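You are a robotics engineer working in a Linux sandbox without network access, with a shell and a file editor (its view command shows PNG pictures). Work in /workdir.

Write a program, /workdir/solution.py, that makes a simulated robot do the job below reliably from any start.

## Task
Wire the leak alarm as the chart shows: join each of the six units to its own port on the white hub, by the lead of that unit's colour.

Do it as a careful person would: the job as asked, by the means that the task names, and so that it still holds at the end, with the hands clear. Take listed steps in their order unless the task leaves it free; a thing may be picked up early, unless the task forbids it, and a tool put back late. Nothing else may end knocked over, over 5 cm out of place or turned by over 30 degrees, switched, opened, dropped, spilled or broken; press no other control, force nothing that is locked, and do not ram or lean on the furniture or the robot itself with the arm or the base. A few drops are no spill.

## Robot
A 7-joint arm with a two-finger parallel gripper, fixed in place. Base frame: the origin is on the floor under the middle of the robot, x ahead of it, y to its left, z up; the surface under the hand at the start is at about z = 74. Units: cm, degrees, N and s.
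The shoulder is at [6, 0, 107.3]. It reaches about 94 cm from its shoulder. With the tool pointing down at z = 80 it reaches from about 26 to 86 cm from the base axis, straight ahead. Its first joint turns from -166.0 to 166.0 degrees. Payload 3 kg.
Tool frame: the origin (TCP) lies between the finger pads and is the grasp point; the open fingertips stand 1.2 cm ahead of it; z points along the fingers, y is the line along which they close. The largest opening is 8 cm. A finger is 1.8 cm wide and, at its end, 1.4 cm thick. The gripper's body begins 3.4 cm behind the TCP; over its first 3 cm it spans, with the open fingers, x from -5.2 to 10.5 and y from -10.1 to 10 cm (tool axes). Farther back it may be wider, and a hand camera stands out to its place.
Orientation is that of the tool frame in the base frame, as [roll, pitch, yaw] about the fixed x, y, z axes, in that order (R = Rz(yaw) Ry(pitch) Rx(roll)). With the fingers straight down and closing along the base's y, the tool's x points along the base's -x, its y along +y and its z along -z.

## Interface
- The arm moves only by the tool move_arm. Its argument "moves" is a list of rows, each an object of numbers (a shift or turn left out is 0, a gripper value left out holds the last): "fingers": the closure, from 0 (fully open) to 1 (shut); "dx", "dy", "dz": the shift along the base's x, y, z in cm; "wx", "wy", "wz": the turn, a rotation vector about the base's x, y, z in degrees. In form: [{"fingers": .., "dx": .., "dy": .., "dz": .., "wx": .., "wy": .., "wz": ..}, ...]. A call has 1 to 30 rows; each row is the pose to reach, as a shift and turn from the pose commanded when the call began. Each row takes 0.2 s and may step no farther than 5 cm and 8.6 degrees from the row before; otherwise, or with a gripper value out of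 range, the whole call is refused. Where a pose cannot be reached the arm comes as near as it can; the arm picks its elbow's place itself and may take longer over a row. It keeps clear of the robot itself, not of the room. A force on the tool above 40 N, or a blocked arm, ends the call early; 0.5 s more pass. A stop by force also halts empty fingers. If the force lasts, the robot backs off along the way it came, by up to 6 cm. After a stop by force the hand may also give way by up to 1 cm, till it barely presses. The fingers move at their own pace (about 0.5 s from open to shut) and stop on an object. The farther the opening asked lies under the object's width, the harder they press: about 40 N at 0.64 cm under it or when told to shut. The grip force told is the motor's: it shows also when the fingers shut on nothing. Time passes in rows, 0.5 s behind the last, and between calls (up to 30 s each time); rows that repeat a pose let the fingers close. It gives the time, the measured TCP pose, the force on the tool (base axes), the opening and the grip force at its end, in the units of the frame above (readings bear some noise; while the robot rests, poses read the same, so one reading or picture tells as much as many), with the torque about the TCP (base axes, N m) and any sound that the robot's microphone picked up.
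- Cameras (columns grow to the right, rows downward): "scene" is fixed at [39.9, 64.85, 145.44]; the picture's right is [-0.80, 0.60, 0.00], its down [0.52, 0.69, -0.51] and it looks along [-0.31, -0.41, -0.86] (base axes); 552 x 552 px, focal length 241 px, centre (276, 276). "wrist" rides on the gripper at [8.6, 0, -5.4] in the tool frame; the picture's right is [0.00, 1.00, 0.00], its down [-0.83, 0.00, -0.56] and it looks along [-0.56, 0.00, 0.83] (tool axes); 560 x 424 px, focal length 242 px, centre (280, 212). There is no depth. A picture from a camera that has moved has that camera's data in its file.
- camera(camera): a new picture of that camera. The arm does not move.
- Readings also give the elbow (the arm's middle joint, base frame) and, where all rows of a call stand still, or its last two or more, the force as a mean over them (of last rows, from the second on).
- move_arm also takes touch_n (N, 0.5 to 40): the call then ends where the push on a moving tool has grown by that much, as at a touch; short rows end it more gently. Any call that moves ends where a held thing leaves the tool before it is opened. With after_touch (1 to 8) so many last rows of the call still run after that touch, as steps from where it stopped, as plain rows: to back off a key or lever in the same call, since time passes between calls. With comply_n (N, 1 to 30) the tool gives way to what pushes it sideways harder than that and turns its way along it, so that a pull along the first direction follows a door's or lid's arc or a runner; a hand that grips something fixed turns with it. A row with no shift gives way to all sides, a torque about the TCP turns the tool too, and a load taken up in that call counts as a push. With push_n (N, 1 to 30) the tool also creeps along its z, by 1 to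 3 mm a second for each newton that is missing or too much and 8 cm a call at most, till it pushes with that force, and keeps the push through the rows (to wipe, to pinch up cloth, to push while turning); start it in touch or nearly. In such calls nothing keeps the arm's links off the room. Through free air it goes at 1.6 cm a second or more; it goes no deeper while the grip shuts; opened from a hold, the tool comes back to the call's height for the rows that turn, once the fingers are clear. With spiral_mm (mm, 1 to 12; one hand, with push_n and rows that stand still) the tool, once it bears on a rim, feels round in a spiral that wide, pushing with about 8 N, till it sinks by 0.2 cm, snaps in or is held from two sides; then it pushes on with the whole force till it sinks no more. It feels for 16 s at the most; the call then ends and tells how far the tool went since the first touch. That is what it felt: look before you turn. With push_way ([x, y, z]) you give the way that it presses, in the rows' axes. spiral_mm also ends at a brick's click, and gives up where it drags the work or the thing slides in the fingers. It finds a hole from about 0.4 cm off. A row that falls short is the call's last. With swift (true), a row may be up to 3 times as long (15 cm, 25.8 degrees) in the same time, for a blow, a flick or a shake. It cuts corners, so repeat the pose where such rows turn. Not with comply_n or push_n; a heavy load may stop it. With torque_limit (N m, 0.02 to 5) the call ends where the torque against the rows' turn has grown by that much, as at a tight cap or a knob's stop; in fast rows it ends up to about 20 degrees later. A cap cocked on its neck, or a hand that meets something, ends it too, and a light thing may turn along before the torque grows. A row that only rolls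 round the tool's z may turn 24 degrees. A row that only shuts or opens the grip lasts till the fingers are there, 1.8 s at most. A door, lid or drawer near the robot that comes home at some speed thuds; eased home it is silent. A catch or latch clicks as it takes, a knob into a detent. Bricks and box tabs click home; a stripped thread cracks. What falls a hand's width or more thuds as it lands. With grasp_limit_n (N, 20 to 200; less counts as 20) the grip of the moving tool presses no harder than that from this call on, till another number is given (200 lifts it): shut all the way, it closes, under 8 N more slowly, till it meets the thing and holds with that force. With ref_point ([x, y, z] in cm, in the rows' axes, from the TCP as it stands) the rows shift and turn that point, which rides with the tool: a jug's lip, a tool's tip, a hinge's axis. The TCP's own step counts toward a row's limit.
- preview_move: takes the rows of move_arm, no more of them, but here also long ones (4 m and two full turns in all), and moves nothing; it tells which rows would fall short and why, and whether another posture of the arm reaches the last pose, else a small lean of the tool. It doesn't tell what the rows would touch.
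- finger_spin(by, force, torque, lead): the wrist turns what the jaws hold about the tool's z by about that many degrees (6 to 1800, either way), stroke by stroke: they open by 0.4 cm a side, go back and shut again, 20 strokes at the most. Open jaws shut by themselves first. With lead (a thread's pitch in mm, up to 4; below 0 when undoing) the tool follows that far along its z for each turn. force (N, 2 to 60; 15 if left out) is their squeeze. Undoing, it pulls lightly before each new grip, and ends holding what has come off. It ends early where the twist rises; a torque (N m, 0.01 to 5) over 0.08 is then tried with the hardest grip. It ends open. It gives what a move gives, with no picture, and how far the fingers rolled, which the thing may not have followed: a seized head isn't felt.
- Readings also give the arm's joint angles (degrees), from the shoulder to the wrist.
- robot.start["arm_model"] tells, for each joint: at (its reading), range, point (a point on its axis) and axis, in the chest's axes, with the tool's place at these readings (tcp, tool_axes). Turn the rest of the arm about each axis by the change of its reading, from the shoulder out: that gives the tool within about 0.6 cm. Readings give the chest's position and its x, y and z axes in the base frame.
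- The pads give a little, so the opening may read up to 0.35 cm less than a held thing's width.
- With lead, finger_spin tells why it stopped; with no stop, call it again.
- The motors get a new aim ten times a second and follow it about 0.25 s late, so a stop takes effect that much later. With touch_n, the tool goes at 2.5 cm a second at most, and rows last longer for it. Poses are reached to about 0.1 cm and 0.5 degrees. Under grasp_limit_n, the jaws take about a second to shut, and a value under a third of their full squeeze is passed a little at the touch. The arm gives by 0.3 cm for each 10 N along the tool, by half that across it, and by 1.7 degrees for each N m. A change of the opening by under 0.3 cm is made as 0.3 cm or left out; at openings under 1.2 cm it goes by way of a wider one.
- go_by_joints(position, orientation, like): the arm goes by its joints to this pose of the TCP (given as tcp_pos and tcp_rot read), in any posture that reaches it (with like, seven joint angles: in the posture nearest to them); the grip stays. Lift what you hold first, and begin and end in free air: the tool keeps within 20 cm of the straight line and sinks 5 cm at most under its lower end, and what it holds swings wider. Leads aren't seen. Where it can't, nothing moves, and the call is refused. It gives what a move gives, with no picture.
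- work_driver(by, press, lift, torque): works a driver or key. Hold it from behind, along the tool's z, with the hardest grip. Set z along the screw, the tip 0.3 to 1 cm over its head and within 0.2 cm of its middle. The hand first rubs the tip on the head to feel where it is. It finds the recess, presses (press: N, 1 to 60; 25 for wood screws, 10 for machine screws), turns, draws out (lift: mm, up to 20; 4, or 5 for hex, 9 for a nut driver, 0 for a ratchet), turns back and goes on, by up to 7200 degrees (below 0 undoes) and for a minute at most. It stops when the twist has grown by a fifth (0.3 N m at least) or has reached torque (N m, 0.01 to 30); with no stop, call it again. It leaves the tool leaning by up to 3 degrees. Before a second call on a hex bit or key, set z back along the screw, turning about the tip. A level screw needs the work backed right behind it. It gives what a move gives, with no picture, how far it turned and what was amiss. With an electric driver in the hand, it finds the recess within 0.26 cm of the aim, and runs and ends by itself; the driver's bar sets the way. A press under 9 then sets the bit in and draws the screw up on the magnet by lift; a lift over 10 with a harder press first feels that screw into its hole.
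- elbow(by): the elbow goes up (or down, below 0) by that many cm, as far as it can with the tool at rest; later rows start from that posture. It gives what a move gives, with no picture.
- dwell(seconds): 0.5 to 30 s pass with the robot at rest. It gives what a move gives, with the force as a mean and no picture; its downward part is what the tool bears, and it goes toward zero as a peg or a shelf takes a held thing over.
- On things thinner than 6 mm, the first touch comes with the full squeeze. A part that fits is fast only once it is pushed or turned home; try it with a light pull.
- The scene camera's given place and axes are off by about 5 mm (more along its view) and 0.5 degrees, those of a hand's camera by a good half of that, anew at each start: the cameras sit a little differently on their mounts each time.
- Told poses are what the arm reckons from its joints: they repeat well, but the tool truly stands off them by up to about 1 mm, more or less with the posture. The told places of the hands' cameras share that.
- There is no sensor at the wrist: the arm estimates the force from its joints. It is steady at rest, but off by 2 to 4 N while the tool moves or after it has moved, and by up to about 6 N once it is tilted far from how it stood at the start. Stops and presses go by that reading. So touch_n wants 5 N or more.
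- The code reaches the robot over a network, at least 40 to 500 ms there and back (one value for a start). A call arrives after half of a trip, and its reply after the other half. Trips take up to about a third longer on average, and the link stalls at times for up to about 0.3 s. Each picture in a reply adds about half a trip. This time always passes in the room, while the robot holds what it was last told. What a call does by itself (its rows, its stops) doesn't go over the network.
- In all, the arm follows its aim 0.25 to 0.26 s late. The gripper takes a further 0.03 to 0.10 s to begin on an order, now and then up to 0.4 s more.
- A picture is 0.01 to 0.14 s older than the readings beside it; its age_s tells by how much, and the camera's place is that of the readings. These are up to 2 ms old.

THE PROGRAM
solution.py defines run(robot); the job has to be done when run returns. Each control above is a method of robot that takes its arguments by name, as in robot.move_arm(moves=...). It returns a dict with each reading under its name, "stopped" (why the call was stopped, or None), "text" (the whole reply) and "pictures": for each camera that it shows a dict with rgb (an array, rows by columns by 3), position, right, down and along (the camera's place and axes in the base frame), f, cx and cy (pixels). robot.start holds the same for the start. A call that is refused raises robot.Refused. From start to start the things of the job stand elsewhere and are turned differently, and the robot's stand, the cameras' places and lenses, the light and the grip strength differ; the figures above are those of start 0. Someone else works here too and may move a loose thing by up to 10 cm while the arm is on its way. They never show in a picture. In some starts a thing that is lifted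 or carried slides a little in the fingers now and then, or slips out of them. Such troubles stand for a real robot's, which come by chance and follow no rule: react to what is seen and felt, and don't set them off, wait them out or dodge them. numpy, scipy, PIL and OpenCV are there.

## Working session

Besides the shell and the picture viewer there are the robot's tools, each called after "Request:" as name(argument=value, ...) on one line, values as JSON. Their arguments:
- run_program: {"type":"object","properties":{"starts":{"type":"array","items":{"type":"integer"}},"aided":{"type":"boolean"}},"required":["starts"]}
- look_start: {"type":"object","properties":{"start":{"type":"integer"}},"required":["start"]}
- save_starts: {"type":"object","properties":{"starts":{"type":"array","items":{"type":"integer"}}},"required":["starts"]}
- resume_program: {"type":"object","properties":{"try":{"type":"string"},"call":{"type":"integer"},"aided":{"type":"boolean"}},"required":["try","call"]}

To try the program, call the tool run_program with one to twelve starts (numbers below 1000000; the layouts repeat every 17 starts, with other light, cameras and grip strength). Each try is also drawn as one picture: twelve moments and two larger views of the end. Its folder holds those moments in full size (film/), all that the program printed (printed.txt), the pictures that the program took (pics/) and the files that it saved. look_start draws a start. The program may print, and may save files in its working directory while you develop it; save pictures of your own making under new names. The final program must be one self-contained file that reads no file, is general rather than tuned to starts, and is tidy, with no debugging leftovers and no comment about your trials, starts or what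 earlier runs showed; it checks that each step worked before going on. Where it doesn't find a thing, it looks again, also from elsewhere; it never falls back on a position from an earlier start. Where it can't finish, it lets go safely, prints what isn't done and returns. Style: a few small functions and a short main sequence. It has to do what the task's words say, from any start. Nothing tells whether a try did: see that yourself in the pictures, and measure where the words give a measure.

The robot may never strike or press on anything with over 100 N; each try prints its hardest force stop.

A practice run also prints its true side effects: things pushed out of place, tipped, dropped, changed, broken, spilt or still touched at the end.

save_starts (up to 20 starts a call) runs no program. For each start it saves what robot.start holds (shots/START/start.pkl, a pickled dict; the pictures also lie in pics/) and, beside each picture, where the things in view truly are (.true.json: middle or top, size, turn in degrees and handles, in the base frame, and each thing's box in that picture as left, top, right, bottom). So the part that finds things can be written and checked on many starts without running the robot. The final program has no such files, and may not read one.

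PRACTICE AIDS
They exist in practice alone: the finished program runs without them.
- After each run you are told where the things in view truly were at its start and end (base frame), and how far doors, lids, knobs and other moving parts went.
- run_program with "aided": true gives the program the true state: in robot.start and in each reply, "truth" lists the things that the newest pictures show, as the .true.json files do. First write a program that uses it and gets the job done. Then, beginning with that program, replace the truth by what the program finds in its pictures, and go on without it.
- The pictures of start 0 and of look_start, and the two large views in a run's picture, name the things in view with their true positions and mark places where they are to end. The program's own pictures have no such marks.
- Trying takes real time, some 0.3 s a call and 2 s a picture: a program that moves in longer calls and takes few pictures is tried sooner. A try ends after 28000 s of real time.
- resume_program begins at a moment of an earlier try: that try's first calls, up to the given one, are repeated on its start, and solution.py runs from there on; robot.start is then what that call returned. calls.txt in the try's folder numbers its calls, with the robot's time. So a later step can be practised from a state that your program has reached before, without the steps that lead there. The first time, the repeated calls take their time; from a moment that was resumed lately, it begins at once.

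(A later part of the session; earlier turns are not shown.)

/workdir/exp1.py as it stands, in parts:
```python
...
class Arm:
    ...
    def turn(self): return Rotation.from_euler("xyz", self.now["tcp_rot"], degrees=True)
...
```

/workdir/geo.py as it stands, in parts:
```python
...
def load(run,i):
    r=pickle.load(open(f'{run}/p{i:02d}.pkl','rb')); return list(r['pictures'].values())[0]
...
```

View /workdir/v/a.png

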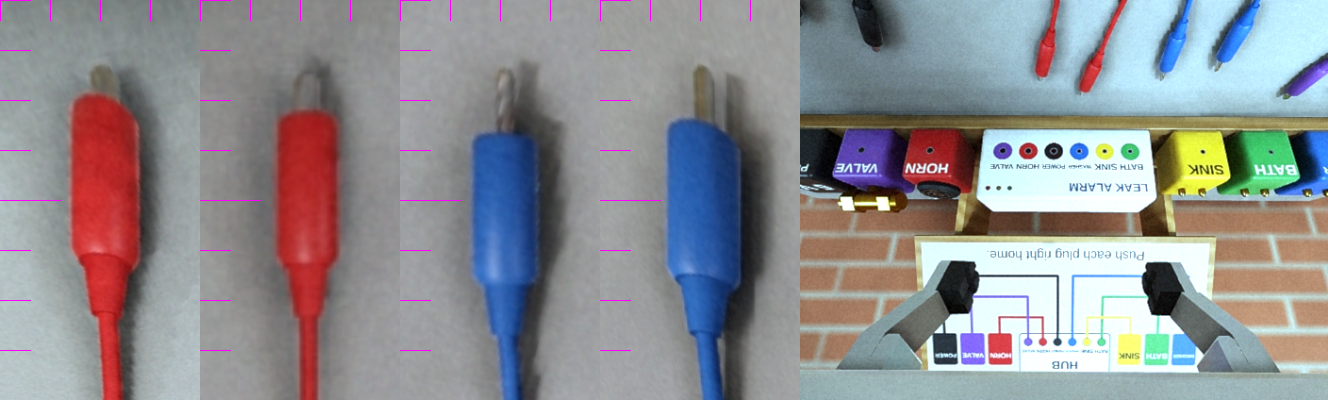

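```bash
cd /workdir
cat > core.py <<'E'
import itertools
from typing import NamedTuple

import cv2
import numpy as np
from scipy import ndimage
from scipy.optimize import least_squares
from scipy.spatial.transform import Rotation

HUES = {"red": 358, "yellow": 48, "green": 130, "blue": 214, "purple": 274}
COLOURS = [*HUES, "black"]
TABLE, PORT_HEIGHT, PORT_PITCH, RING_RADIUS = 74.0, 4.85, 2.8, 1.05
PLUG_RADIUS, PLUG_FRONT = 0.6, 1.45
PLUG_PARTS = [[(1.45, 0.55), (1.35, 0.6), (-1.3, 0.6), (-1.5, 0.45)], [(-1.5, 0.42), (-2.45, 0.28)], [(-2.45, 0.19), (-3.5, 0.19)]]
PIN = dict(red=0.9, purple=0.9, black=0.9, yellow=1.4, green=1.4, blue=1.4)
TILT = 25
FINGER_ROW = 272
AHEAD, LEFT, UP = np.eye(3)


def way(heading, pitch=0.0):
    h, p = np.radians([heading, pitch])
    return np.array([np.cos(h) * np.cos(p), np.sin(h) * np.cos(p), np.sin(p)])


def bearing(vector):
    return np.degrees(np.arctan2(vector[1], vector[0]))


def wrap(angle):
    return (angle + 180) % 360 - 180


def attitude(heading, tilt, roll=0.0):
    return Rotation.from_euler("ZXY", [heading, roll, 180 - tilt], degrees=True)


def lattice(middle, first, second, half_first, half_second, step):
    """A grid of points round a middle; rows run along the first direction."""
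    a, b = (np.arange(-round(half / step), round(half / step) + 1) * step for half in (half_first, half_second))
    return middle + a[:, None, None] * first + b[None, :, None] * second


class Plug(NamedTuple):
    colour: str
    middle: np.ndarray
    heading: float
    pitch: float = 0.0

    def along(self, distance):
        return self.middle + distance * way(self.heading, self.pitch)


class View:
    def __init__(self, picture, origin=np.zeros(3), turn=Rotation.identity()):
        axes = np.column_stack([picture[k] for k in ("right", "down", "along")])
        self.told = turn.inv().apply(picture["position"] - origin), turn.inv().as_matrix() @ axes
        self.place, self.axes = self.told
        self.f, self.centre = picture["f"], np.array([picture["cx"], picture["cy"]]) - 0.5
        rgb = picture["rgb"].astype(np.float32)
        pixels = rgb[:FINGER_ROW].reshape(-1, 3)
        grey = pixels[pixels.min(axis=1) >= 0.7 * pixels.max(axis=1)]
        self.rgb = rgb / np.median(grey, axis=0)

    def remount(self, mount):
        place, axes = self.told
        self.place, self.axes = place + axes @ mount[:3], axes @ Rotation.from_rotvec(mount[3:], degrees=True).as_matrix()
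        return self

    def project(self, points):
        local = (points - self.place) @ self.axes
        return self.centre + self.f * local[..., :2] / np.maximum(local[..., 2:], 0.1)

    def cast(self, pixel, height):
        ray = self.axes @ np.r_[(pixel - self.centre) / self.f, 1]
        return self.place + ray * (height - self.place[2]) / ray[2]

    def sample(self, points):
        uv = self.project(points).astype(np.float32)
        return cv2.remap(self.rgb[:FINGER_ROW], uv[..., 0], uv[..., 1], cv2.INTER_LINEAR, borderValue=(np.nan,) * 3)


def paint(rgb):
    """How much of each lead colour every pixel holds, from 0 to 1."""
    rgb = cv2.GaussianBlur(np.nan_to_num(rgb, nan=1.0), (0, 0), 0.6)
    hue, saturation, value = cv2.split(cv2.cvtColor(rgb, cv2.COLOR_RGB2HSV))
    chroma = np.clip((saturation - 0.15) / 0.4, 0, 1) * np.clip((saturation * value - 0.06) / 0.08, 0, 1)
    shares = {name: chroma * np.clip((32 - abs(wrap(hue - h))) / 12, 0, 1) for name, h in HUES.items()}
    shares["black"] = np.clip((0.75 - value) / 0.4, 0, 1) * np.clip((0.16 - saturation * value) / 0.08, 0, 1)
    return shares


def spot_ports(view):
    """Six blobs of six colours in a row at the ports' pitch, left to right, or None."""
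    blobs = []
    for name, share in paint(view.rgb).items():
        _, _, stats, middles = cv2.connectedComponentsWithStats((share > 0.4).astype(np.uint8))
        for (_, _, w, h, area), middle in zip(stats[1:], middles[1:]):
            point = view.cast(middle, TABLE + PORT_HEIGHT)
            scale = (point - view.place) @ view.axes[:, 2] / view.f
            if scale > 0 and 0.5 < area * scale**2 < 6 and max(w, h) * scale < 4:
                blobs.append((name, point))
    best, found = 0.6, None
    points = np.array([point for _, point in blobs])
    for left, right in itertools.permutations(points, 2):
        if abs(np.linalg.norm(right - left) / PORT_PITCH - 5) < 0.5 and np.cross(right - view.place, left - view.place)[2] > 0:
            gaps = np.linalg.norm(np.linspace(left, right, 6)[:, None] - points, axis=2)
            row = dict(blobs[i] for i in gaps.argmin(axis=1))
            if len(row) == 6 and gaps.min(axis=1).max() < best:
                best, found = gaps.min(axis=1).max(), row
    return found


def ring_pixel(view, middle, heading):
    """Pixel of the middle of the coloured ring that lies near this point, or None."""
    for _ in range(4):
        grid = lattice(middle, UP, way(heading + 90), 1.4, 1.4, 0.04)
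        pale, radius = view.sample(grid).min(axis=2), np.linalg.norm(grid - middle, axis=2)
        if np.isnan(pale).any():
            return None
        white, dark = np.percentile(pale[radius > 1.2], 70), np.median(pale[radius < 0.8])
        ink = np.clip(2 * (white - pale) / max(white - dark, 0.01) - 0.5, 0, 1) * (radius < 1.35)
        ink[radius < 0.5] = 1
        middle = np.tensordot(ink, grid, 2) / ink.sum()
    return view.project(middle) if abs(ink.sum() * 0.04**2 / (np.pi * RING_RADIUS**2) - 1) < 0.25 else None


def fit_hub(views):
    """The hub's middle and heading, fitted together with the error of the camera's mount."""
    def port(x, k):
        return x[:3] + (2.5 - k) * PORT_PITCH * way(x[3] + 90)

    def misfit(x):
        return np.concatenate([v.remount(x[4:]).project(port(x, k)) - pixel for v, k, pixel in seen] + [1.5 * x[4:]])

    x = np.r_[PORT_HEIGHT * UP, np.zeros(7)]
    for _ in range(3):
        seen = [(v, k, ring_pixel(v.remount(x[4:]), port(x, k), x[3])) for v in views for k in range(6)]
        seen = [sight for sight in seen if sight[2] is not None]
        x = least_squares(misfit, x, loss="soft_l1").x
    return x[:3], x[3], x[4:]


def spot_units(view, side):
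    """The sockets on one side of the hub: silver rims with one colour all round them."""
    step = 0.04
    grid = lattice(PORT_HEIGHT * UP + 22.5 * side * LEFT, UP, LEFT, 1.4, 11.5, step)
    rgb = np.nan_to_num(view.sample(grid))
    radius = np.linalg.norm(lattice(0, UP, LEFT, 1, 1, step), axis=2)
    rim, near, around = ((radius > a) & (radius < b) for a, b in ((0.22, 0.4), (-1, 0.7), (0.55, 1)))
    match = cv2.filter2D(rgb.min(axis=2), -1, rim / rim.sum() - near / near.sum())
    match -= cv2.filter2D(rgb.max(axis=2), -1, (radius < 0.2) / (radius < 0.2).sum() - near / near.sum())
    found = {}
    for name, share in paint(rgb).items():
        score = match * (cv2.erode(share, around.astype(np.uint8)) > 0.4) * (abs(grid[..., 2] - PORT_HEIGHT) < 0.4)
        if score.max() > 0.03:
            found[name] = score.max(), grid[np.unravel_index(score.argmax(), score.shape)]
    return found


class Chart:
    """The table seen from straight above, pieced together from views."""

    def __init__(self, views, middle, half_depth, half_width, step):
        self.step, self.grid = step, lattice(middle * [1, 1, 0] + 0.5 * UP, AHEAD, LEFT, half_depth, half_width, step)
        layers = np.array([v.sample(self.grid) for v in views])
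        ranges = np.array([np.linalg.norm(self.grid - v.place, axis=2) for v in views]) + 1e3 * np.isnan(layers[..., 0])
        self.rgb = np.take_along_axis(layers, ranges.argmin(axis=0)[None, ..., None], 0)[0]
        x, y = self.grid[..., 0], self.grid[..., 1]
        self.rgb[(x > -0.6) & (abs(y) < 38)] = np.nan
        value = np.nan_to_num(self.rgb.max(axis=2), nan=1.0)
        light = ndimage.uniform_filter(ndimage.grey_closing(ndimage.uniform_filter(value, 3), int(3 / step)), int(3 / step))
        self.shares = paint(self.rgb / np.clip(light, 0.5, 1.1)[..., None])

    def plugs(self, colour):
        """Up to two plugs of this colour, the clearest first."""
        offsets = lattice(0, AHEAD, LEFT, 3.6, 3.6, self.step)
        scores = []
        headings = np.arange(-180, 180, 10)
        for heading in headings:
            t, s = offsets @ way(heading), abs(offsets @ way(heading + 90))
            body, tail = (abs(t) < 1.35) & (s < 0.55), (t < -1.5) & (t > -3.2) & (s < 0.25)
            flanks, nose = (abs(t) < 1.4) & (s > 0.8) & (s < 1.3), (t > 1.7) & (t < 3) & (s < 0.4)
            kernel = body / body.sum() + 0.25 * tail / tail.sum() - 0.6 * flanks / flanks.sum() - 0.25 * nose / nose.sum()
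            scores.append(cv2.filter2D(self.shares[colour], -1, kernel, borderType=cv2.BORDER_CONSTANT))
        best, score, found = np.argmax(scores, axis=0), np.max(scores, axis=0), []
        while len(found) < 2 and score.max() > 0.68:
            cell = np.unravel_index(score.argmax(), score.shape)
            found.append(Plug(colour, self.grid[cell] + 0.1 * UP, headings[best[cell]]))
            self.last = getattr(self, 'last', []) + [score.max()]
            offset = self.grid - self.grid[cell]
            score[(abs(offset @ way(found[-1].heading)) < 2.6) & (abs(offset @ way(found[-1].heading + 90)) < 1)] = 0
        self.rest = score.max()
        return found
E
cat > dat.py <<'E'
import pickle,glob,numpy as np,cv2
from core import *
np.set_printoptions(precision=2,suppress=True,linewidth=200)
def survey(run):
    c,h,n=pickle.load(open(f'{run}/hub.pkl','rb'))
    m,h,mount=pickle.load(open(run+'/fit.pkl','rb'))
    o,t=m-PORT_HEIGHT*UP,Rotation.from_euler('z',h,degrees=True)
    return o,t,[View(pickle.load(open(f'{run}/p{i:02d}.pkl','rb'))['pictures']['wrist'],o,t).remount(mount) for i in range(n,n+10)]
def u8(im): return np.nan_to_num(im*150).clip(0,255).astype(np.uint8)[:,:,::-1]
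COL=dict(red=(0,0,255),yellow=(0,220,255),green=(0,180,0),blue=(255,90,0),purple=(200,0,160),black=(0,0,0))
def shares_img(sh):
    im=np.full(sh['red'].shape+(3,),255.)
    for k,s in sh.items(): im=im*(1-s[...,None])+s[...,None]*np.array(COL[k])
    return im.astype(np.uint8)
E
python3 - <<'E'
from dat import *
import time
ims=[]
for run in sorted(glob.glob('runs/007_*')):
    o,t,V=survey(run)
    print(run,{k:(round(float(s),2),round(float(p[1]),2),round(float(p[2]),2)) for i,sd in((3,1),(5,-1)) for k,(s,p) in spot_units(V[i],sd).items()})
    t0=time.time();ch=Chart([V[0],V[8],V[9]],-15*AHEAD,17,55,.15)
    im=shares_img(ch.shares).copy();out=[]
    for c in COLOURS:
        ch.last=[]
        for p in ch.plugs(c):
            q=lambda P:tuple(((P-ch.grid[0,0])[[1,0]]/ch.step).astype(int).tolist())
            cv2.line(im,q(p.middle),q(p.along(4)),(255,255,0),1)
        out.append(f'{c} {np.array(ch.last)} {ch.rest:.2f}')
    print('   ',*out,round(time.time()-t0,1))
    ims.append(im[::-1,::-1])
ims.append(ims[0]*0)
cv2.imwrite('v/a.png',np.vstack([np.hstack(ims[i:i+2]) for i in range(0,10,2)]))
E
```

```text
runs/007_start0 {'yellow': (0.78, 14.98, 4.81), 'green': (0.51, 22.5, 4.81), 'blue': (0.85, 30.02, 4.81), 'red': (1.05, -14.98, 4.81), 'purple': (0.7, -22.5, 4.81), 'black': (0.31, -30.02, 4.81)}
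    red [1.19 1.17] 0.79 yellow [1.2  1.19] 0.91 green [1.02 1.01] 0.53 blue [1.21 1.19] 0.82 purple [1.04 0.98] 0.57 black [1.12 1.08] 0.74 2.1
runs/007_start18 {'yellow': (0.92, 14.98, 4.85), 'green': (0.6, 22.5, 4.81), 'blue': (0.84, 30.02, 4.81), 'red': (0.9, -14.98, 4.85), 'purple': (0.74, -22.5, 4.85), 'black': (0.33, -30.02, 4.85)}
    red [1.22 1.22] 0.86 yellow [1.22 1.21] 0.86 green [1.05 1.01] 0.62 blue [1.22 1.22] 0.80 purple [1.03 1.01] 0.62 black [1.2  1.19] 0.79 2.0
runs/007_start2 {'yellow': (0.82, 15.02, 4.81), 'green': (0.54, 22.54, 4.81), 'blue': (0.91, 30.06, 4.81), 'red': (0.99, -14.98, 4.85), 'purple': (0.72, -22.46, 4.85), 'black': (0.29, -29.98, 4.85)}
    red [1.22 1.21] 0.88 yellow [1.22 1.22] 0.90 green [1.04 1.04] 0.62 blue [1.23 1.18] 0.82 purple [1.01 1.01] 0.58 black [1.14 1.09] 0.84 2.0
runs/007_start20 {'yellow': (0.74, 15.02, 4.81), 'green': (0.44, 22.54, 4.81), 'blue': (0.76, 30.06, 4.81), 'red': (0.97, -14.98, 4.85), 'purple': (0.66, -22.5, 4.85), 'black': (0.27, -30.02, 4.89)}
    red [1.2  1.18] 0.80 yellow [1.22 1.22] 0.90 green [0.98 0.97] 0.55 blue [1.19 1.18] 0.75 purple [0.8 0.8] 0.51 black [1.1  1.08] 0.91 1.9
runs/007_start22 {'yellow': (0.64, 14.98, 4.81), 'green': (0.4, 22.5, 4.77), 'blue': (0.65, 30.06, 4.77), 'red': (0.9, -14.98, 4.81), 'purple': (0.65, -22.46, 4.85), 'black': (0.27, -29.94, 4.85)}
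    red [1.17 1.16] 0.82 yellow [1.19 1.19] 0.85 green [0.82 0.82] 0.45 blue [1.14 1.14] 0.70 purple [0.89 0.88] 0.46 black [1.1  1.09] 0.74 2.0
runs/007_start24 {'yellow': (0.88, 14.98, 4.81), 'green': (0.6, 22.5, 4.81), 'blue': (0.96, 30.02, 4.81), 'red': (1.01, -14.98, 4.85), 'purple': (0.66, -22.46, 4.85), 'black': (0.29, -29.98, 4.85)}
    red [1.22 1.22] 0.84 yellow [1.22 1.21] 0.90 green [1.01 0.98] 0.59 blue [1.2  1.19] 0.79 purple [1.04 1.01] 0.60 black [1.14 1.14] 0.78 2.0
runs/007_start4 {'yellow': (0.87, 14.94, 4.85), 'green': (0.59, 22.46, 4.85), 'blue': (0.99, 29.94, 4.85), 'red': (0.94, -15.02, 4.85), 'purple': (0.71, -22.5, 4.85), 'black': (0.26, -29.98, 4.85)}
    red [1.21 1.21] 0.82 yellow [1.23 1.23] 0.87 green [1.   0.99] 0.54 blue [1.23 1.2 ] 0.80 purple [1.04 0.75] 0.64 black [1.17 1.16] 0.86 1.9
runs/007_start6 {'yellow': (0.69, 15.02, 4.81), 'green': (0.47, 22.5, 4.81), 'blue': (0.69, 30.02, 4.81), 'red': (0.96, -14.98, 4.85), 'purple': (0.71, -22.5, 4.81), 'black': (0.29, -30.02, 4.81)}
    red [1.21 1.2 ] 0.81 yellow [1.19 1.18] 0.85 green [0.92 0.9 ] 0.54 blue [1.18 1.15] 0.72 purple [0.97 0.9 ] 0.60 black [1.09 1.05] 0.85 2.0
runs/007_start8 {'yellow': (0.84, 14.98, 4.81), 'green': (0.54, 22.5, 4.85), 'blue': (0.9, 30.02, 4.85), 'red': (1.01, -14.98, 4.81), 'purple': (0.61, -22.5, 4.81), 'black': (0.23, -30.06, 4.81)}
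    red [1.22 1.21] 0.88 yellow [1.21 1.19] 0.92 green [1.05 1.05] 0.62 blue [1.22 1.21] 0.79 purple [1.04 1.02] 0.61 black [1.05 1.03] 0.93 2.0
```

View /workdir/v/a.png

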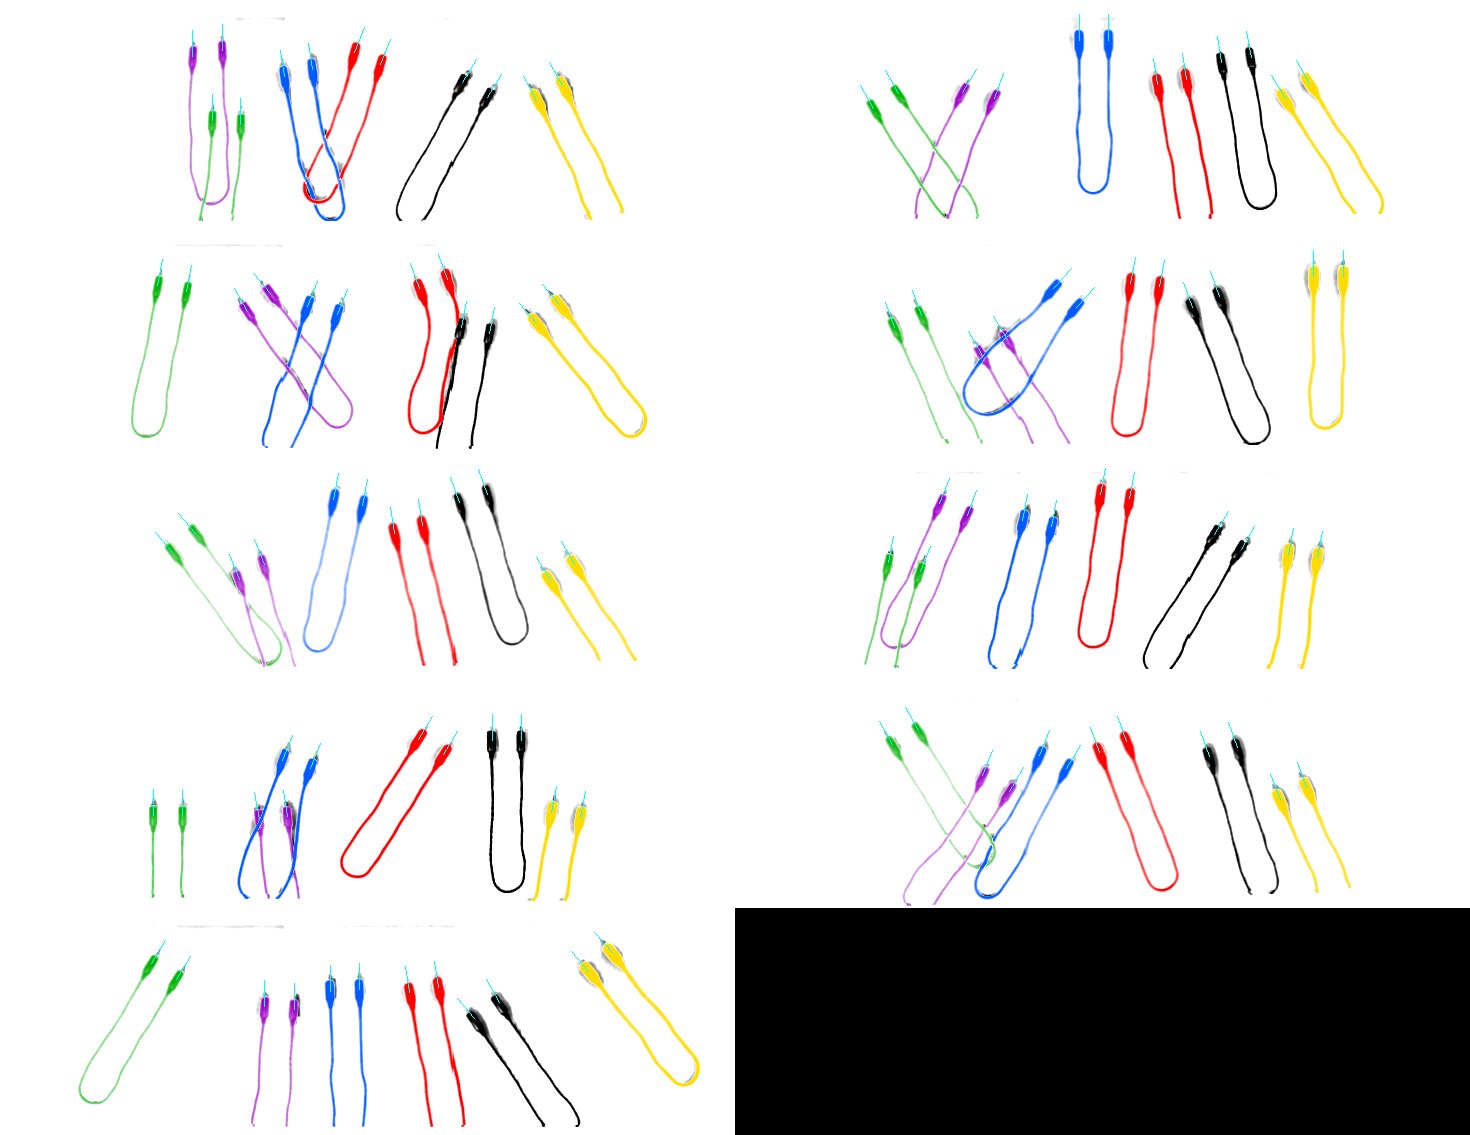

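```bash
cd /workdir; python3 - <<'E'
from dat import *
# colour statistics on plug bodies
st={c:[] for c in COLOURS}
for run in sorted(glob.glob('runs/007_*')):
    o,t,V=survey(run)
    ch=Chart([V[0],V[8],V[9]],-15*AHEAD,17,55,.15)
    for c in COLOURS:
        for p in ch.plugs(c):
            v=min([V[1],V[2],V[3],V[5],V[6],V[0],V[8],V[9]],key=lambda v:np.linalg.norm(v.place-p.middle)+1e3*np.isnan(v.sample(p.middle[None,None])).any())
            rgb=v.sample(lattice(p.middle,way(p.heading),way(p.heading+90),.8,.3,.1)).reshape(-1,3)
            st[c].append(cv2.cvtColor(np.nanmedian(rgb,0)[None,None],cv2.COLOR_RGB2HSV)[0,0])
for c in COLOURS: print(c,np.percentile(st[c],[5,50,95],axis=0).T.ravel())
m,h,mount=pickle.load(open('runs/007_start0/fit.pkl','rb'))
ims=[pickle.load(open(f'runs/004_start0/p{i:02d}.pkl','rb'))['pictures']['wrist']['rgb'][245:335,235:325,::-1] for i in (4,5,6,8)]
cv2.imwrite('v/a.png',cv2.resize(np.hstack(ims),None,fx=4,fy=4,interpolation=cv2.INTER_CUBIC))
E
```

```text
red [ 0.15  0.79 55.16  0.77  0.81  0.83  1.01  1.14  1.19]
yellow [41.84 49.67 50.55  0.74  0.78  0.87  0.87  1.32  1.51]
green [128.41 130.16 133.07   0.5    0.56   0.61   0.89   0.94   1.02]
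blue [215.72 217.41 219.08   0.75   0.77   0.8    0.87   1.05   1.27]
purple [261.11 267.43 269.9    0.49   0.57   0.59   0.84   0.98   1.14]
black [188.48 275.23 313.65   0.03   0.07   0.11   0.19   0.23   0.35]
```

View /workdir/v/a.png

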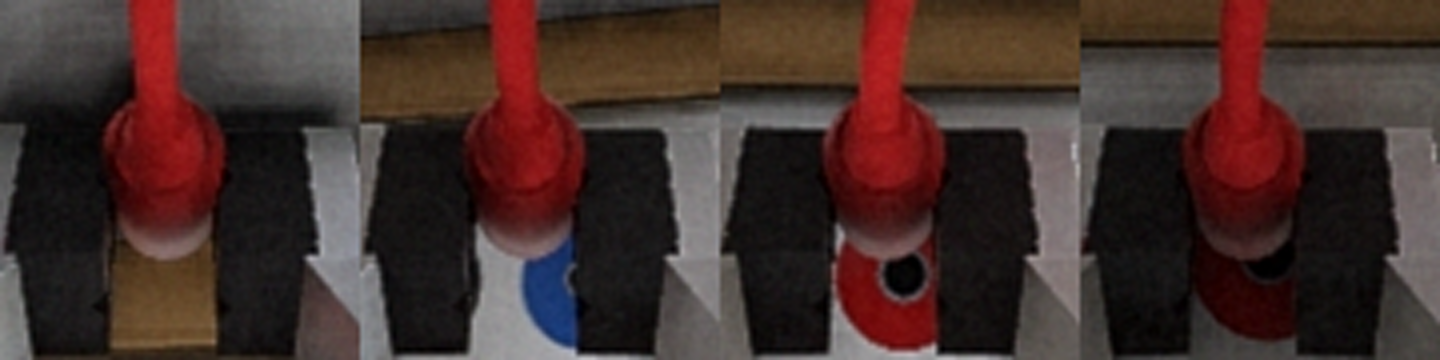

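```bash
cd /workdir; python3 - <<'E'
s=open('core.py').read()
s=s.replace('''HUES = {"red": 358, "yellow": 48, "green": 130, "blue": 214, "purple": 274}
COLOURS = [*HUES, "black"]''','''TINTS = {"red": (0, 0.81), "yellow": (50, 0.78), "green": (130, 0.56), "blue": (217, 0.77), "purple": (270, 0.57)}
COLOURS = [*TINTS, "black"]''')
s=s.replace('''    chroma = np.clip((saturation - 0.15) / 0.4, 0, 1) * np.clip((saturation * value - 0.06) / 0.08, 0, 1)
    shares = {name: chroma * np.clip((32 - abs(wrap(hue - h))) / 12, 0, 1) for name, h in HUES.items()}
    shares["black"] = np.clip((0.75 - value) / 0.4, 0, 1) * np.clip((0.16 - saturation * value) / 0.08, 0, 1)
''','''    chroma = saturation * value
    shares = {name: ramp(saturation / full, 0.2, 0.8) * ramp(chroma, 0.06, 0.14) * ramp(abs(wrap(hue - h)), 32, 20)
              for name, (h, full) in TINTS.items()}
    shares["black"] = ramp(value, 0.7, 0.35) * ramp(chroma, 0.16, 0.08)
''')
s=s.replace('''def attitude(''','''def ramp(value, zero, one):
    return np.clip((value - zero) / (one - zero), 0, 1)


def attitude(''')
s=s.replace("(abs(offset @ way(found[-1].heading)) < 2.6) & (abs(offset @ way(found[-1].heading + 90)) < 1)","(abs(offset @ way(found[-1].heading)) < 3.4) & (abs(offset @ way(found[-1].heading + 90)) < 1)")
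s=s.replace("            self.last = getattr(self, 'last', []) + [score.max()]\n","").replace("        self.rest = score.max()\n","")
s+='''

def outline(view, plug, part):
    """The convex outline, in pixels, of one part of a plug."""
    side = way(plug.heading + 90)
    top = np.cross(way(plug.heading, plug.pitch), side)
    angles = np.linspace(0, 2 * np.pi, 24, endpoint=False)[:, None]
    points = np.vstack([plug.along(t) + r * (np.cos(angles) * side + np.sin(angles) * top) for t, r in part])
    return cv2.convexHull(view.project(points).astype(np.float32))[:, 0]


def fit_plug(views, plug):
    """Fit a lying plug's outline to these views; also gives the worst view's share of misfit."""
    crops = []
    for view in views:
        corners = np.vstack([outline(view, plug, part) for part in PLUG_PARTS])
        low = np.clip(corners.min(axis=0) - 14, 0, np.array([view.rgb.shape[1], FINGER_ROW]) - 8).astype(int)
        high = np.clip(corners.max(axis=0) + 14, low + 8, [view.rgb.shape[1], FINGER_ROW]).astype(int)
        shares = paint(view.rgb[low[1]:high[1], low[0]:high[0]])
        hidden = sum(shares[c] for c in TINTS if c != plug.colour)
        crops.append((view, low, shares[plug.colour], 1 - 0.8 * np.minimum(hidden, 1)))

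    def drawn(view, low, shape, plug):
        canvas = np.zeros((4 * shape[0], 4 * shape[1]), np.float32)
        for part in PLUG_PARTS:
            cv2.fillConvexPoly(canvas, ((outline(view, plug, part) - low) * 64 + 24).astype(np.int32), 1, shift=4)
        return cv2.resize(canvas, shape[::-1], interpolation=cv2.INTER_AREA)

    def placed(x):
        return Plug(plug.colour, plug.middle + x[:3], plug.heading + 20 * x[3], plug.pitch + 20 * x[4])

    def misfit(x, blur):
        parts = [cv2.GaussianBlur((drawn(v, low, share.shape, placed(x)) - share) * weight, (0, 0), blur) for v, low, share, weight in crops]
        return np.concatenate([p.ravel() for p in parts] + [[3 * (placed(x).middle[2] - PLUG_RADIUS), placed(x).pitch / 6]])

    x = np.zeros(5)
    for blur in (4, 3, 2, 1, 1, 1):
        slopes = np.array([misfit(x + d, blur) - misfit(x - d, blur) for d in 0.04 * np.eye(5)]) / 0.08
        x -= np.clip(np.linalg.solve(slopes @ slopes.T + np.eye(5), slopes @ misfit(x, blur)), -0.4, 0.4)
    masks = [drawn(v, low, share.shape, placed(x)) * weight for v, low, share, weight in crops]
    return placed(x), max(1 - (mask * crop[2]).sum() / (mask.sum() + 1e-6) for mask, crop in zip(masks, crops))


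class Pose(NamedTuple):
    place: np.ndarray
    heading: float = 0.0
    tilt: float = TILT

    def shifted(self, shift):
        return self._replace(place=self.place + shift)


class Arm:
    """The robot, worked in a frame that can be moved onto the board."""

    def __init__(self, robot):
        self.robot, self.reading = robot, robot.start
        self.origin, self.turn, self.mount = np.zeros(3), Rotation.identity(), np.zeros(6)
        self.shoulder = np.array([6.0, 0, 0])

    def reframe(self, origin, heading):
        turn = Rotation.from_euler("z", heading, degrees=True)
        self.shoulder = turn.inv().apply(self.shoulder - origin)
        self.origin, self.turn = self.origin + self.turn.apply(origin), self.turn * turn

    @property
    def rotation(self):
        return self.turn.inv() * Rotation.from_euler("xyz", self.reading["tcp_rot"], degrees=True)

    @property
    def pose(self):
        heading, _, pitch = self.rotation.as_euler("ZXY", degrees=True)
        return Pose(self.turn.inv().apply(self.reading["tcp_pos"] - self.origin), heading, wrap(180 - pitch))

    def flatten(self, pose):
        """A pose as five numbers, with the heading that lies within the wrist's range."""
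        middle = bearing(pose.place - self.shoulder) + 45
        return np.r_[pose.place, middle + wrap(pose.heading - middle), pose.tilt]

    def move(self, *poses, opening=None, pace=4.0, **options):
        """Go through the poses; gives why the arm stopped early, or None."""
        path = [self.flatten(self.pose)]
        for goal in map(self.flatten, poses):
            step = goal - path[-1]
            count = int(max(np.linalg.norm(step[:3]) / pace, np.linalg.norm(step[3:]) / 7)) + 1
            path += list(np.linspace(path[-1], goal, count + 1)[1:])
        path = path[1:] + path[-1:]
        grip = {} if opening is None else {"fingers": 1 - opening / 8}
        for first in range(0, len(path), 30):
            rows = []
            for point in path[first:first + 30]:
                shift = self.turn.apply(point[:3] - self.pose.place)
                twist = self.turn.apply((attitude(*point[3:]) * self.rotation.inv()).as_rotvec(degrees=True))
                rows.append(dict(zip(("dx", "dy", "dz", "wx", "wy", "wz"), np.r_[shift, twist].tolist()), **grip))
            self.reading = self.robot.move_arm(moves=rows, **options)
            if self.reading["stopped"]:
                break
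        return self.reading["stopped"]

    def travel(self, pose, height=SAFE_HEIGHT, **options):
        """Up, across and down, so as to pass over the board and the cords."""
        here = self.pose
        over = [p.shifted(max(height - p.place[2], 0) * UP) for p in (here, pose)]
        return self.move(*over, pose, **options)

    def grip(self, opening):
        self.reading = self.robot.move_arm(moves=[{"fingers": 1 - opening / 8}] * 3)
        return self.reading["gripper_width"]

    def look(self):
        return View(self.robot.camera(camera="wrist")["pictures"]["wrist"], self.origin, self.turn).remount(self.mount)


def find_board(arm):
    """Move the arm's frame onto the hub and give the places of the ports and of the units' sockets."""
    start = bearing(arm.pose.place - arm.shoulder)
    ports = spot_ports(View(arm.robot.start["pictures"]["wrist"]))
    for heading in np.clip(start + np.sign(start) * np.array([-20, 20, -60, 60, -100, 0, -40]), -110, 110):
        if ports:
            break
        arm.move(Pose(arm.shoulder + 38 * way(heading) + (TABLE + 31) * UP, heading, 15))
        ports = spot_ports(arm.look())
    row = np.array(list(ports.values()))
    arm.reframe(row.mean(axis=0) - PORT_HEIGHT * UP, bearing(row[0] - row[-1]) - 90)
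    views = []
    for x, y, z, heading, tilt in ((-12, 0, 18, 0, 0), (-9, 10, 13, -30, 20), (-7, 22, 12, 0, 25), (-8, 0, 9, 0, 25), (-7, -22, 12, 0, 25), (-9, -10, 13, 30, 20), (-5, 0, 15, 0, 0)):
        arm.move(Pose(np.array([x, y, z]), heading, tilt))
        views.append(arm.look())
    middle, heading, arm.mount = fit_hub(views)
    turn = Rotation.from_euler("z", heading, degrees=True)
    arm.reframe(middle - PORT_HEIGHT * UP, heading)
    for view in views:
        view.told = turn.inv().apply(view.told[0] - middle + PORT_HEIGHT * UP), turn.inv().as_matrix() @ view.told[1]
    ports = {colour: PORT_HEIGHT * UP + (2.5 - k) * PORT_PITCH * LEFT for k, colour in enumerate(ports)}
    units = {c: p for k, side in ((2, 1), (4, -1)) for c, (_, p) in spot_units(views[k].remount(arm.mount), side).items()}
    return ports, units


def survey(arm):
    views = []
    for y in sorted((-32, 0, 32), reverse=bool(arm.pose.place[1] > 0)):
        pose = Pose(np.array([-16, y, 30]), 0, -12)
        arm.travel(pose)
        views.append(arm.look())
    return Chart(views, -15 * AHEAD, 19, 60, 0.15)
'''
s=s.replace("TILT = 25\n","TILT, SAFE_HEIGHT = 25, 14\n")
open('core.py','w').write(s)
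E
cat > dev.py <<'E'


# ---- development wrapper ----
import pickle as _pickle, sys as _sys
class _Logged:
    def __init__(s, robot):
        s._r = robot; s.start = robot.start; s.Refused = robot.Refused; s.n = 0; s.calls = 0; s.last = robot.start; s.truth = None
    def __getattr__(s, name):
        def call(**kw):
            r = getattr(s._r, name)(**kw); s.calls += 1
            if name == 'camera':
                s.truth = r.get('truth')
                f = _sys._getframe(1); arm = f.f_locals.get('self'); tag = '/'.join(x.f_code.co_name for x in (f.f_back, f.f_back.f_back))
                pic = dict(r['pictures']['wrist']); pic['rgb'] = cv2.imencode('.png', pic['rgb'])[1]
                _pickle.dump(dict(pic=pic, truth=r.get('truth'), call=s.calls, tag=tag, origin=arm.origin, turn=arm.turn.as_quat(), mount=arm.mount, shoulder=arm.shoulder,
                                  state={k: v for k, v in s.last.items() if k not in ('pictures', 'truth')}), open(f'p{s.n:03d}.pkl', 'wb'))
                s.n += 1
            elif 'tcp_pos' in r:
                s.last = r
                odd = [l for l in r['text'].split('\n') if l.startswith(('heard', 'the tool went', 'stopped', 'row ', 'fell', 'short')) or ':' not in l]
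                odd = [l[:110] for l in odd if 'changed by as much' not in l and 'sank and bears' not in l]
                if odd: log('  .', _sys._getframe(2).f_code.co_name, *odd)
            return r
        return call
_R = None
def log(*a):
    with open('log.txt', 'a') as f, np.printoptions(precision=2, suppress=True):
        print(f'[c{_R.calls} p{_R.n} {_R.last["clock"]:.0f}s]', *[f'{x:.2f}' if isinstance(x, (float, np.floating)) else (f'<{x.colour} {x.middle} h{x.heading:.0f} p{x.pitch:.0f}>' if isinstance(x, Plug) else x) for x in a], file=f)
def true_plugs(arm, colour):
    out = []
    for t in _R.truth or []:
        if t['name'] == colour + ' plug':
            h = t.get('yaw', 0) + 90 - arm.turn.as_euler('ZYX', degrees=True)[0]
            out.append(Plug(colour, arm.turn.inv().apply(np.array(t['centre']) - arm.origin) - way(h) * (0.2 if PIN[colour] > 1 else -0.05), wrap(h), t.get('tilt', 90) - 90))
    return out
_run = run
def run(robot):
    global _R
    _R = _Logged(robot)
    try:
        _run(_R)
    except Exception:
        import traceback; log(traceback.format_exc()); raise
E
cat > exp2.py <<'E'

def pick(arm, plug):
    arm.travel(Pose(plug.middle*[1,1,0]+3*AHEAD+14*UP,0,0),opening=2.4)
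    top=arm.look()
    c=Chart([top],plug.middle,7,7,.08).plugs(plug.colour)
    plug=min(c,key=lambda p:np.linalg.norm(p.middle-plug.middle))
    plug,m=fit_plug([top],plug); log('top',plug,m,*true_plugs(arm,plug.colour))
    def gp(plug): return Pose(plug.along(-.8)*[1,1,0]+(1.47+.08)*UP,plug.heading,TILT)
    arm.move(gp(plug).shifted(12.5*UP),gp(plug).shifted(4*UP))
    plug,m=fit_plug([top,arm.look()],plug); log('two',plug,m)
    st=arm.move(gp(plug).shifted(1.2*UP))
    st=arm.move(gp(plug),touch_n=8,pace=.5)
    w=arm.grip(0); log('grip',w,arm.reading['finger_force'],arm.pose.place,st)
    return way(plug.heading)@(plug.middle-arm.pose.place),plug.middle[2]-arm.pose.place[2]

def insert(arm,colour,hold,socket):
    fwd,dz=hold
    seat=Pose(socket-(fwd+PLUG_FRONT)*AHEAD-dz*UP)
    arm.move(Pose(np.array([-9,socket[1],6.5]),0,0));arm.look()
    arm.move(seat.shifted(-(PIN[colour]+1)*AHEAD));arm.look()
    st=arm.move(seat,touch_n=7,pace=.3);p0=arm.pose.place-seat.place
    arm.reading=arm.robot.move_arm(moves=[{}]*3,push_n=30,push_way=arm.turn.apply(AHEAD).tolist(),spiral_mm=5)
    log('insert',colour,p0,arm.pose.place-seat.place,arm.reading.get('mean force'))
    arm.grip(1.55)
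    arm.move(arm.pose.shifted(2.5*UP-1*AHEAD));arm.look()

def run(robot):
    arm=Arm(robot)
    ports,units=find_board(arm)
    log(arm.mount,units)
    ch=survey(arm)
    for colour in ('yellow','purple'):
        side=np.sign(units[colour][1])
        P=ch.plugs(colour)
        A=min(P,key=lambda p:side*(p.middle@way(P[0].heading+90)))
        hold=pick(arm,A)
        for dz in (15,10,10):
            arm.move(arm.pose.shifted(dz*UP),pace=3);arm.look()
        tgt=np.array([-10,units[colour][1]+side*6,37])
        arm.move(Pose(tgt),pace=3); arm.robot.dwell(seconds=1)
        arm.move(Pose(tgt,0,-15),pace=3);arm.look();log('hang',arm.pose.place,*true_plugs(arm,colour))
        arm.move(Pose(tgt),pace=3)
        arm.move(Pose(tgt-15*UP),Pose(np.array([-9,units[colour][1],7])),pace=2);arm.look();log('low',arm.pose.place,*true_plugs(arm,colour))
        insert(arm,colour,hold,units[colour])
        ch=survey(arm)
        P=ch.plugs(colour); log('B',*P)
        hold=pick(arm,P[0])
        arm.move(arm.pose.shifted(8*UP),Pose(np.array([-9,ports[colour][1],9.5])),pace=2)
        insert(arm,colour,hold,ports[colour])
        ch=survey(arm)
E
cat core.py exp2.py dev.py > solution.py; python3 -c "import solution"
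```

```text
(no output)
```

Request:
run_program(starts=[8,1], aided=true)

```text
start 8: the program ran to its end; ended at 234 s after 136 calls; force stops 0; side effects: none; picture: runs/008_start8/film.png
truly, at the start (base frame, cm): blue lead middle [24.9, 43.2, 74.2]; blue plug middle [32.2, 54.3, 74.6], turned -43.0 degrees; blue plug middle [35.4, 51.3, 74.6], turned -43.0 degrees; green lead middle [3.9, 70.7, 74.2]; yellow lead middle [62.4, 15.7, 74.2]; yellow plug middle [61.6, 28.9, 74.6], turned -6.0 degrees; yellow plug middle [66.0, 28.4, 74.6], turned -6.0 degrees; red lead middle [34.8, 33.6, 74.2]; red plug middle [40.2, 45.4, 74.6], turned -34.0 degrees; red plug middle [43.9, 42.9, 74.6], turned -34.0 degrees; purple lead middle [15.1, 49.3, 74.2]; purple plug middle [23.4, 59.4, 74.6], turned -49.0 degrees; purple plug middle [26.2, 56.0, 74.6], turned -49.0 degrees; black lead middle [44.0, 22.5, 74.2]; black plug middle [44.3, 35.5, 74.6], turned -11.0 degrees; black plug middle [48.6, 34.7, 74.6], turned -11.0 degrees
truly, at the end (base frame, cm): blue lead middle [25.5, 42.5, 74.2]; blue plug middle [32.4, 54.0, 74.6], turned -39.0 degrees; blue plug middle [35.7, 50.6, 74.6], turned -32.0 degrees; green lead middle [3.9, 70.7, 74.2]; green plug middle [16.0, 75.9, 74.6], turned -76.0 degrees; green plug middle [17.1, 71.7, 74.6], turned -76.0 degrees; yellow lead middle [26.6, 56.5, 76.7]; yellow plug middle [39.6, 59.7, 78.8], turned 135.0 degrees; yellow plug middle [32.0, 67.3, 78.8], turned -45.0 degrees; red lead middle [34.7, 33.6, 74.2]; red plug middle [39.4, 45.8, 74.6], turned -26.0 degrees; red plug middle [43.8, 43.0, 74.6], turned -37.0 degrees; purple lead middle [45.3, 38.5, 76.2]; purple plug middle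 [47.4, 51.6, 78.8], turned -45.0 degrees; black lead middle [44.0, 22.5, 74.2]

start 1: the program ran to its end; ended at 257 s after 136 calls; force stops 0; side effects: none; picture: runs/008_start1/film.png
truly, at the start (base frame, cm): blue lead middle [34.0, 42.8, 74.2]; blue plug middle [41.7, 53.7, 74.6], turned -45.0 degrees; blue plug middle [44.8, 50.6, 74.6], turned -45.0 degrees; green lead middle [12.1, 55.0, 74.4]; green plug middle [12.6, 68.3, 74.6], turned -16.0 degrees; green plug middle [16.8, 67.3, 74.6], turned -11.0 degrees; yellow lead middle [56.6, 12.6, 74.2]; yellow plug middle [57.3, 25.9, 74.6], turned -13.0 degrees; yellow plug middle [61.6, 24.9, 74.6], turned -13.0 degrees; red lead middle [39.8, 28.7, 74.2]; red plug middle [45.2, 40.6, 74.6], turned -34.0 degrees; red plug middle [48.9, 38.1, 74.6], turned -34.0 degrees; purple lead middle [13.1, 53.5, 74.4]; purple plug middle [23.6, 60.5, 74.6], turned -72.0 degrees; purple plug middle [26.2, 56.5, 74.6], turned -69.0 degrees; black lead middle [48.7, 24.3, 74.2]
truly, at the end (base frame, cm): blue lead middle [38.1, 40.1, 74.2]; blue plug middle [41.8, 53.6, 74.6], turned -33.0 degrees; blue plug middle [45.0, 49.9, 74.6], turned -6.0 degrees; green lead middle [62.1, 26.2, 74.3]; green plug middle [48.9, 24.9, 74.7], turned 113.0 degrees; green plug middle [50.2, 26.7, 74.6], turned 100.0 degrees; yellow lead middle [32.4, 51.1, 76.0]; yellow plug middle [43.2, 56.2, 78.8], turned -45.0 degrees; yellow plug middle [35.5, 63.8, 78.8], turned -45.0 degrees; red lead middle [40.7, 27.8, 74.2]; red plug middle [45.0, 40.6, 74.6], turned -38.0 degrees; red plug middle [52.0, 35.2, 74.6], turned -36.0 degrees; purple lead middle [53.4, 34.0, 76.3]; purple plug middle [61.9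, 37.1, 78.8], turned -45.0 degrees; purple plug middle [50.6, 47.7, 79.0], turned -43.0 degrees; black lead middle [46.9, 25.6, 74.2]
```

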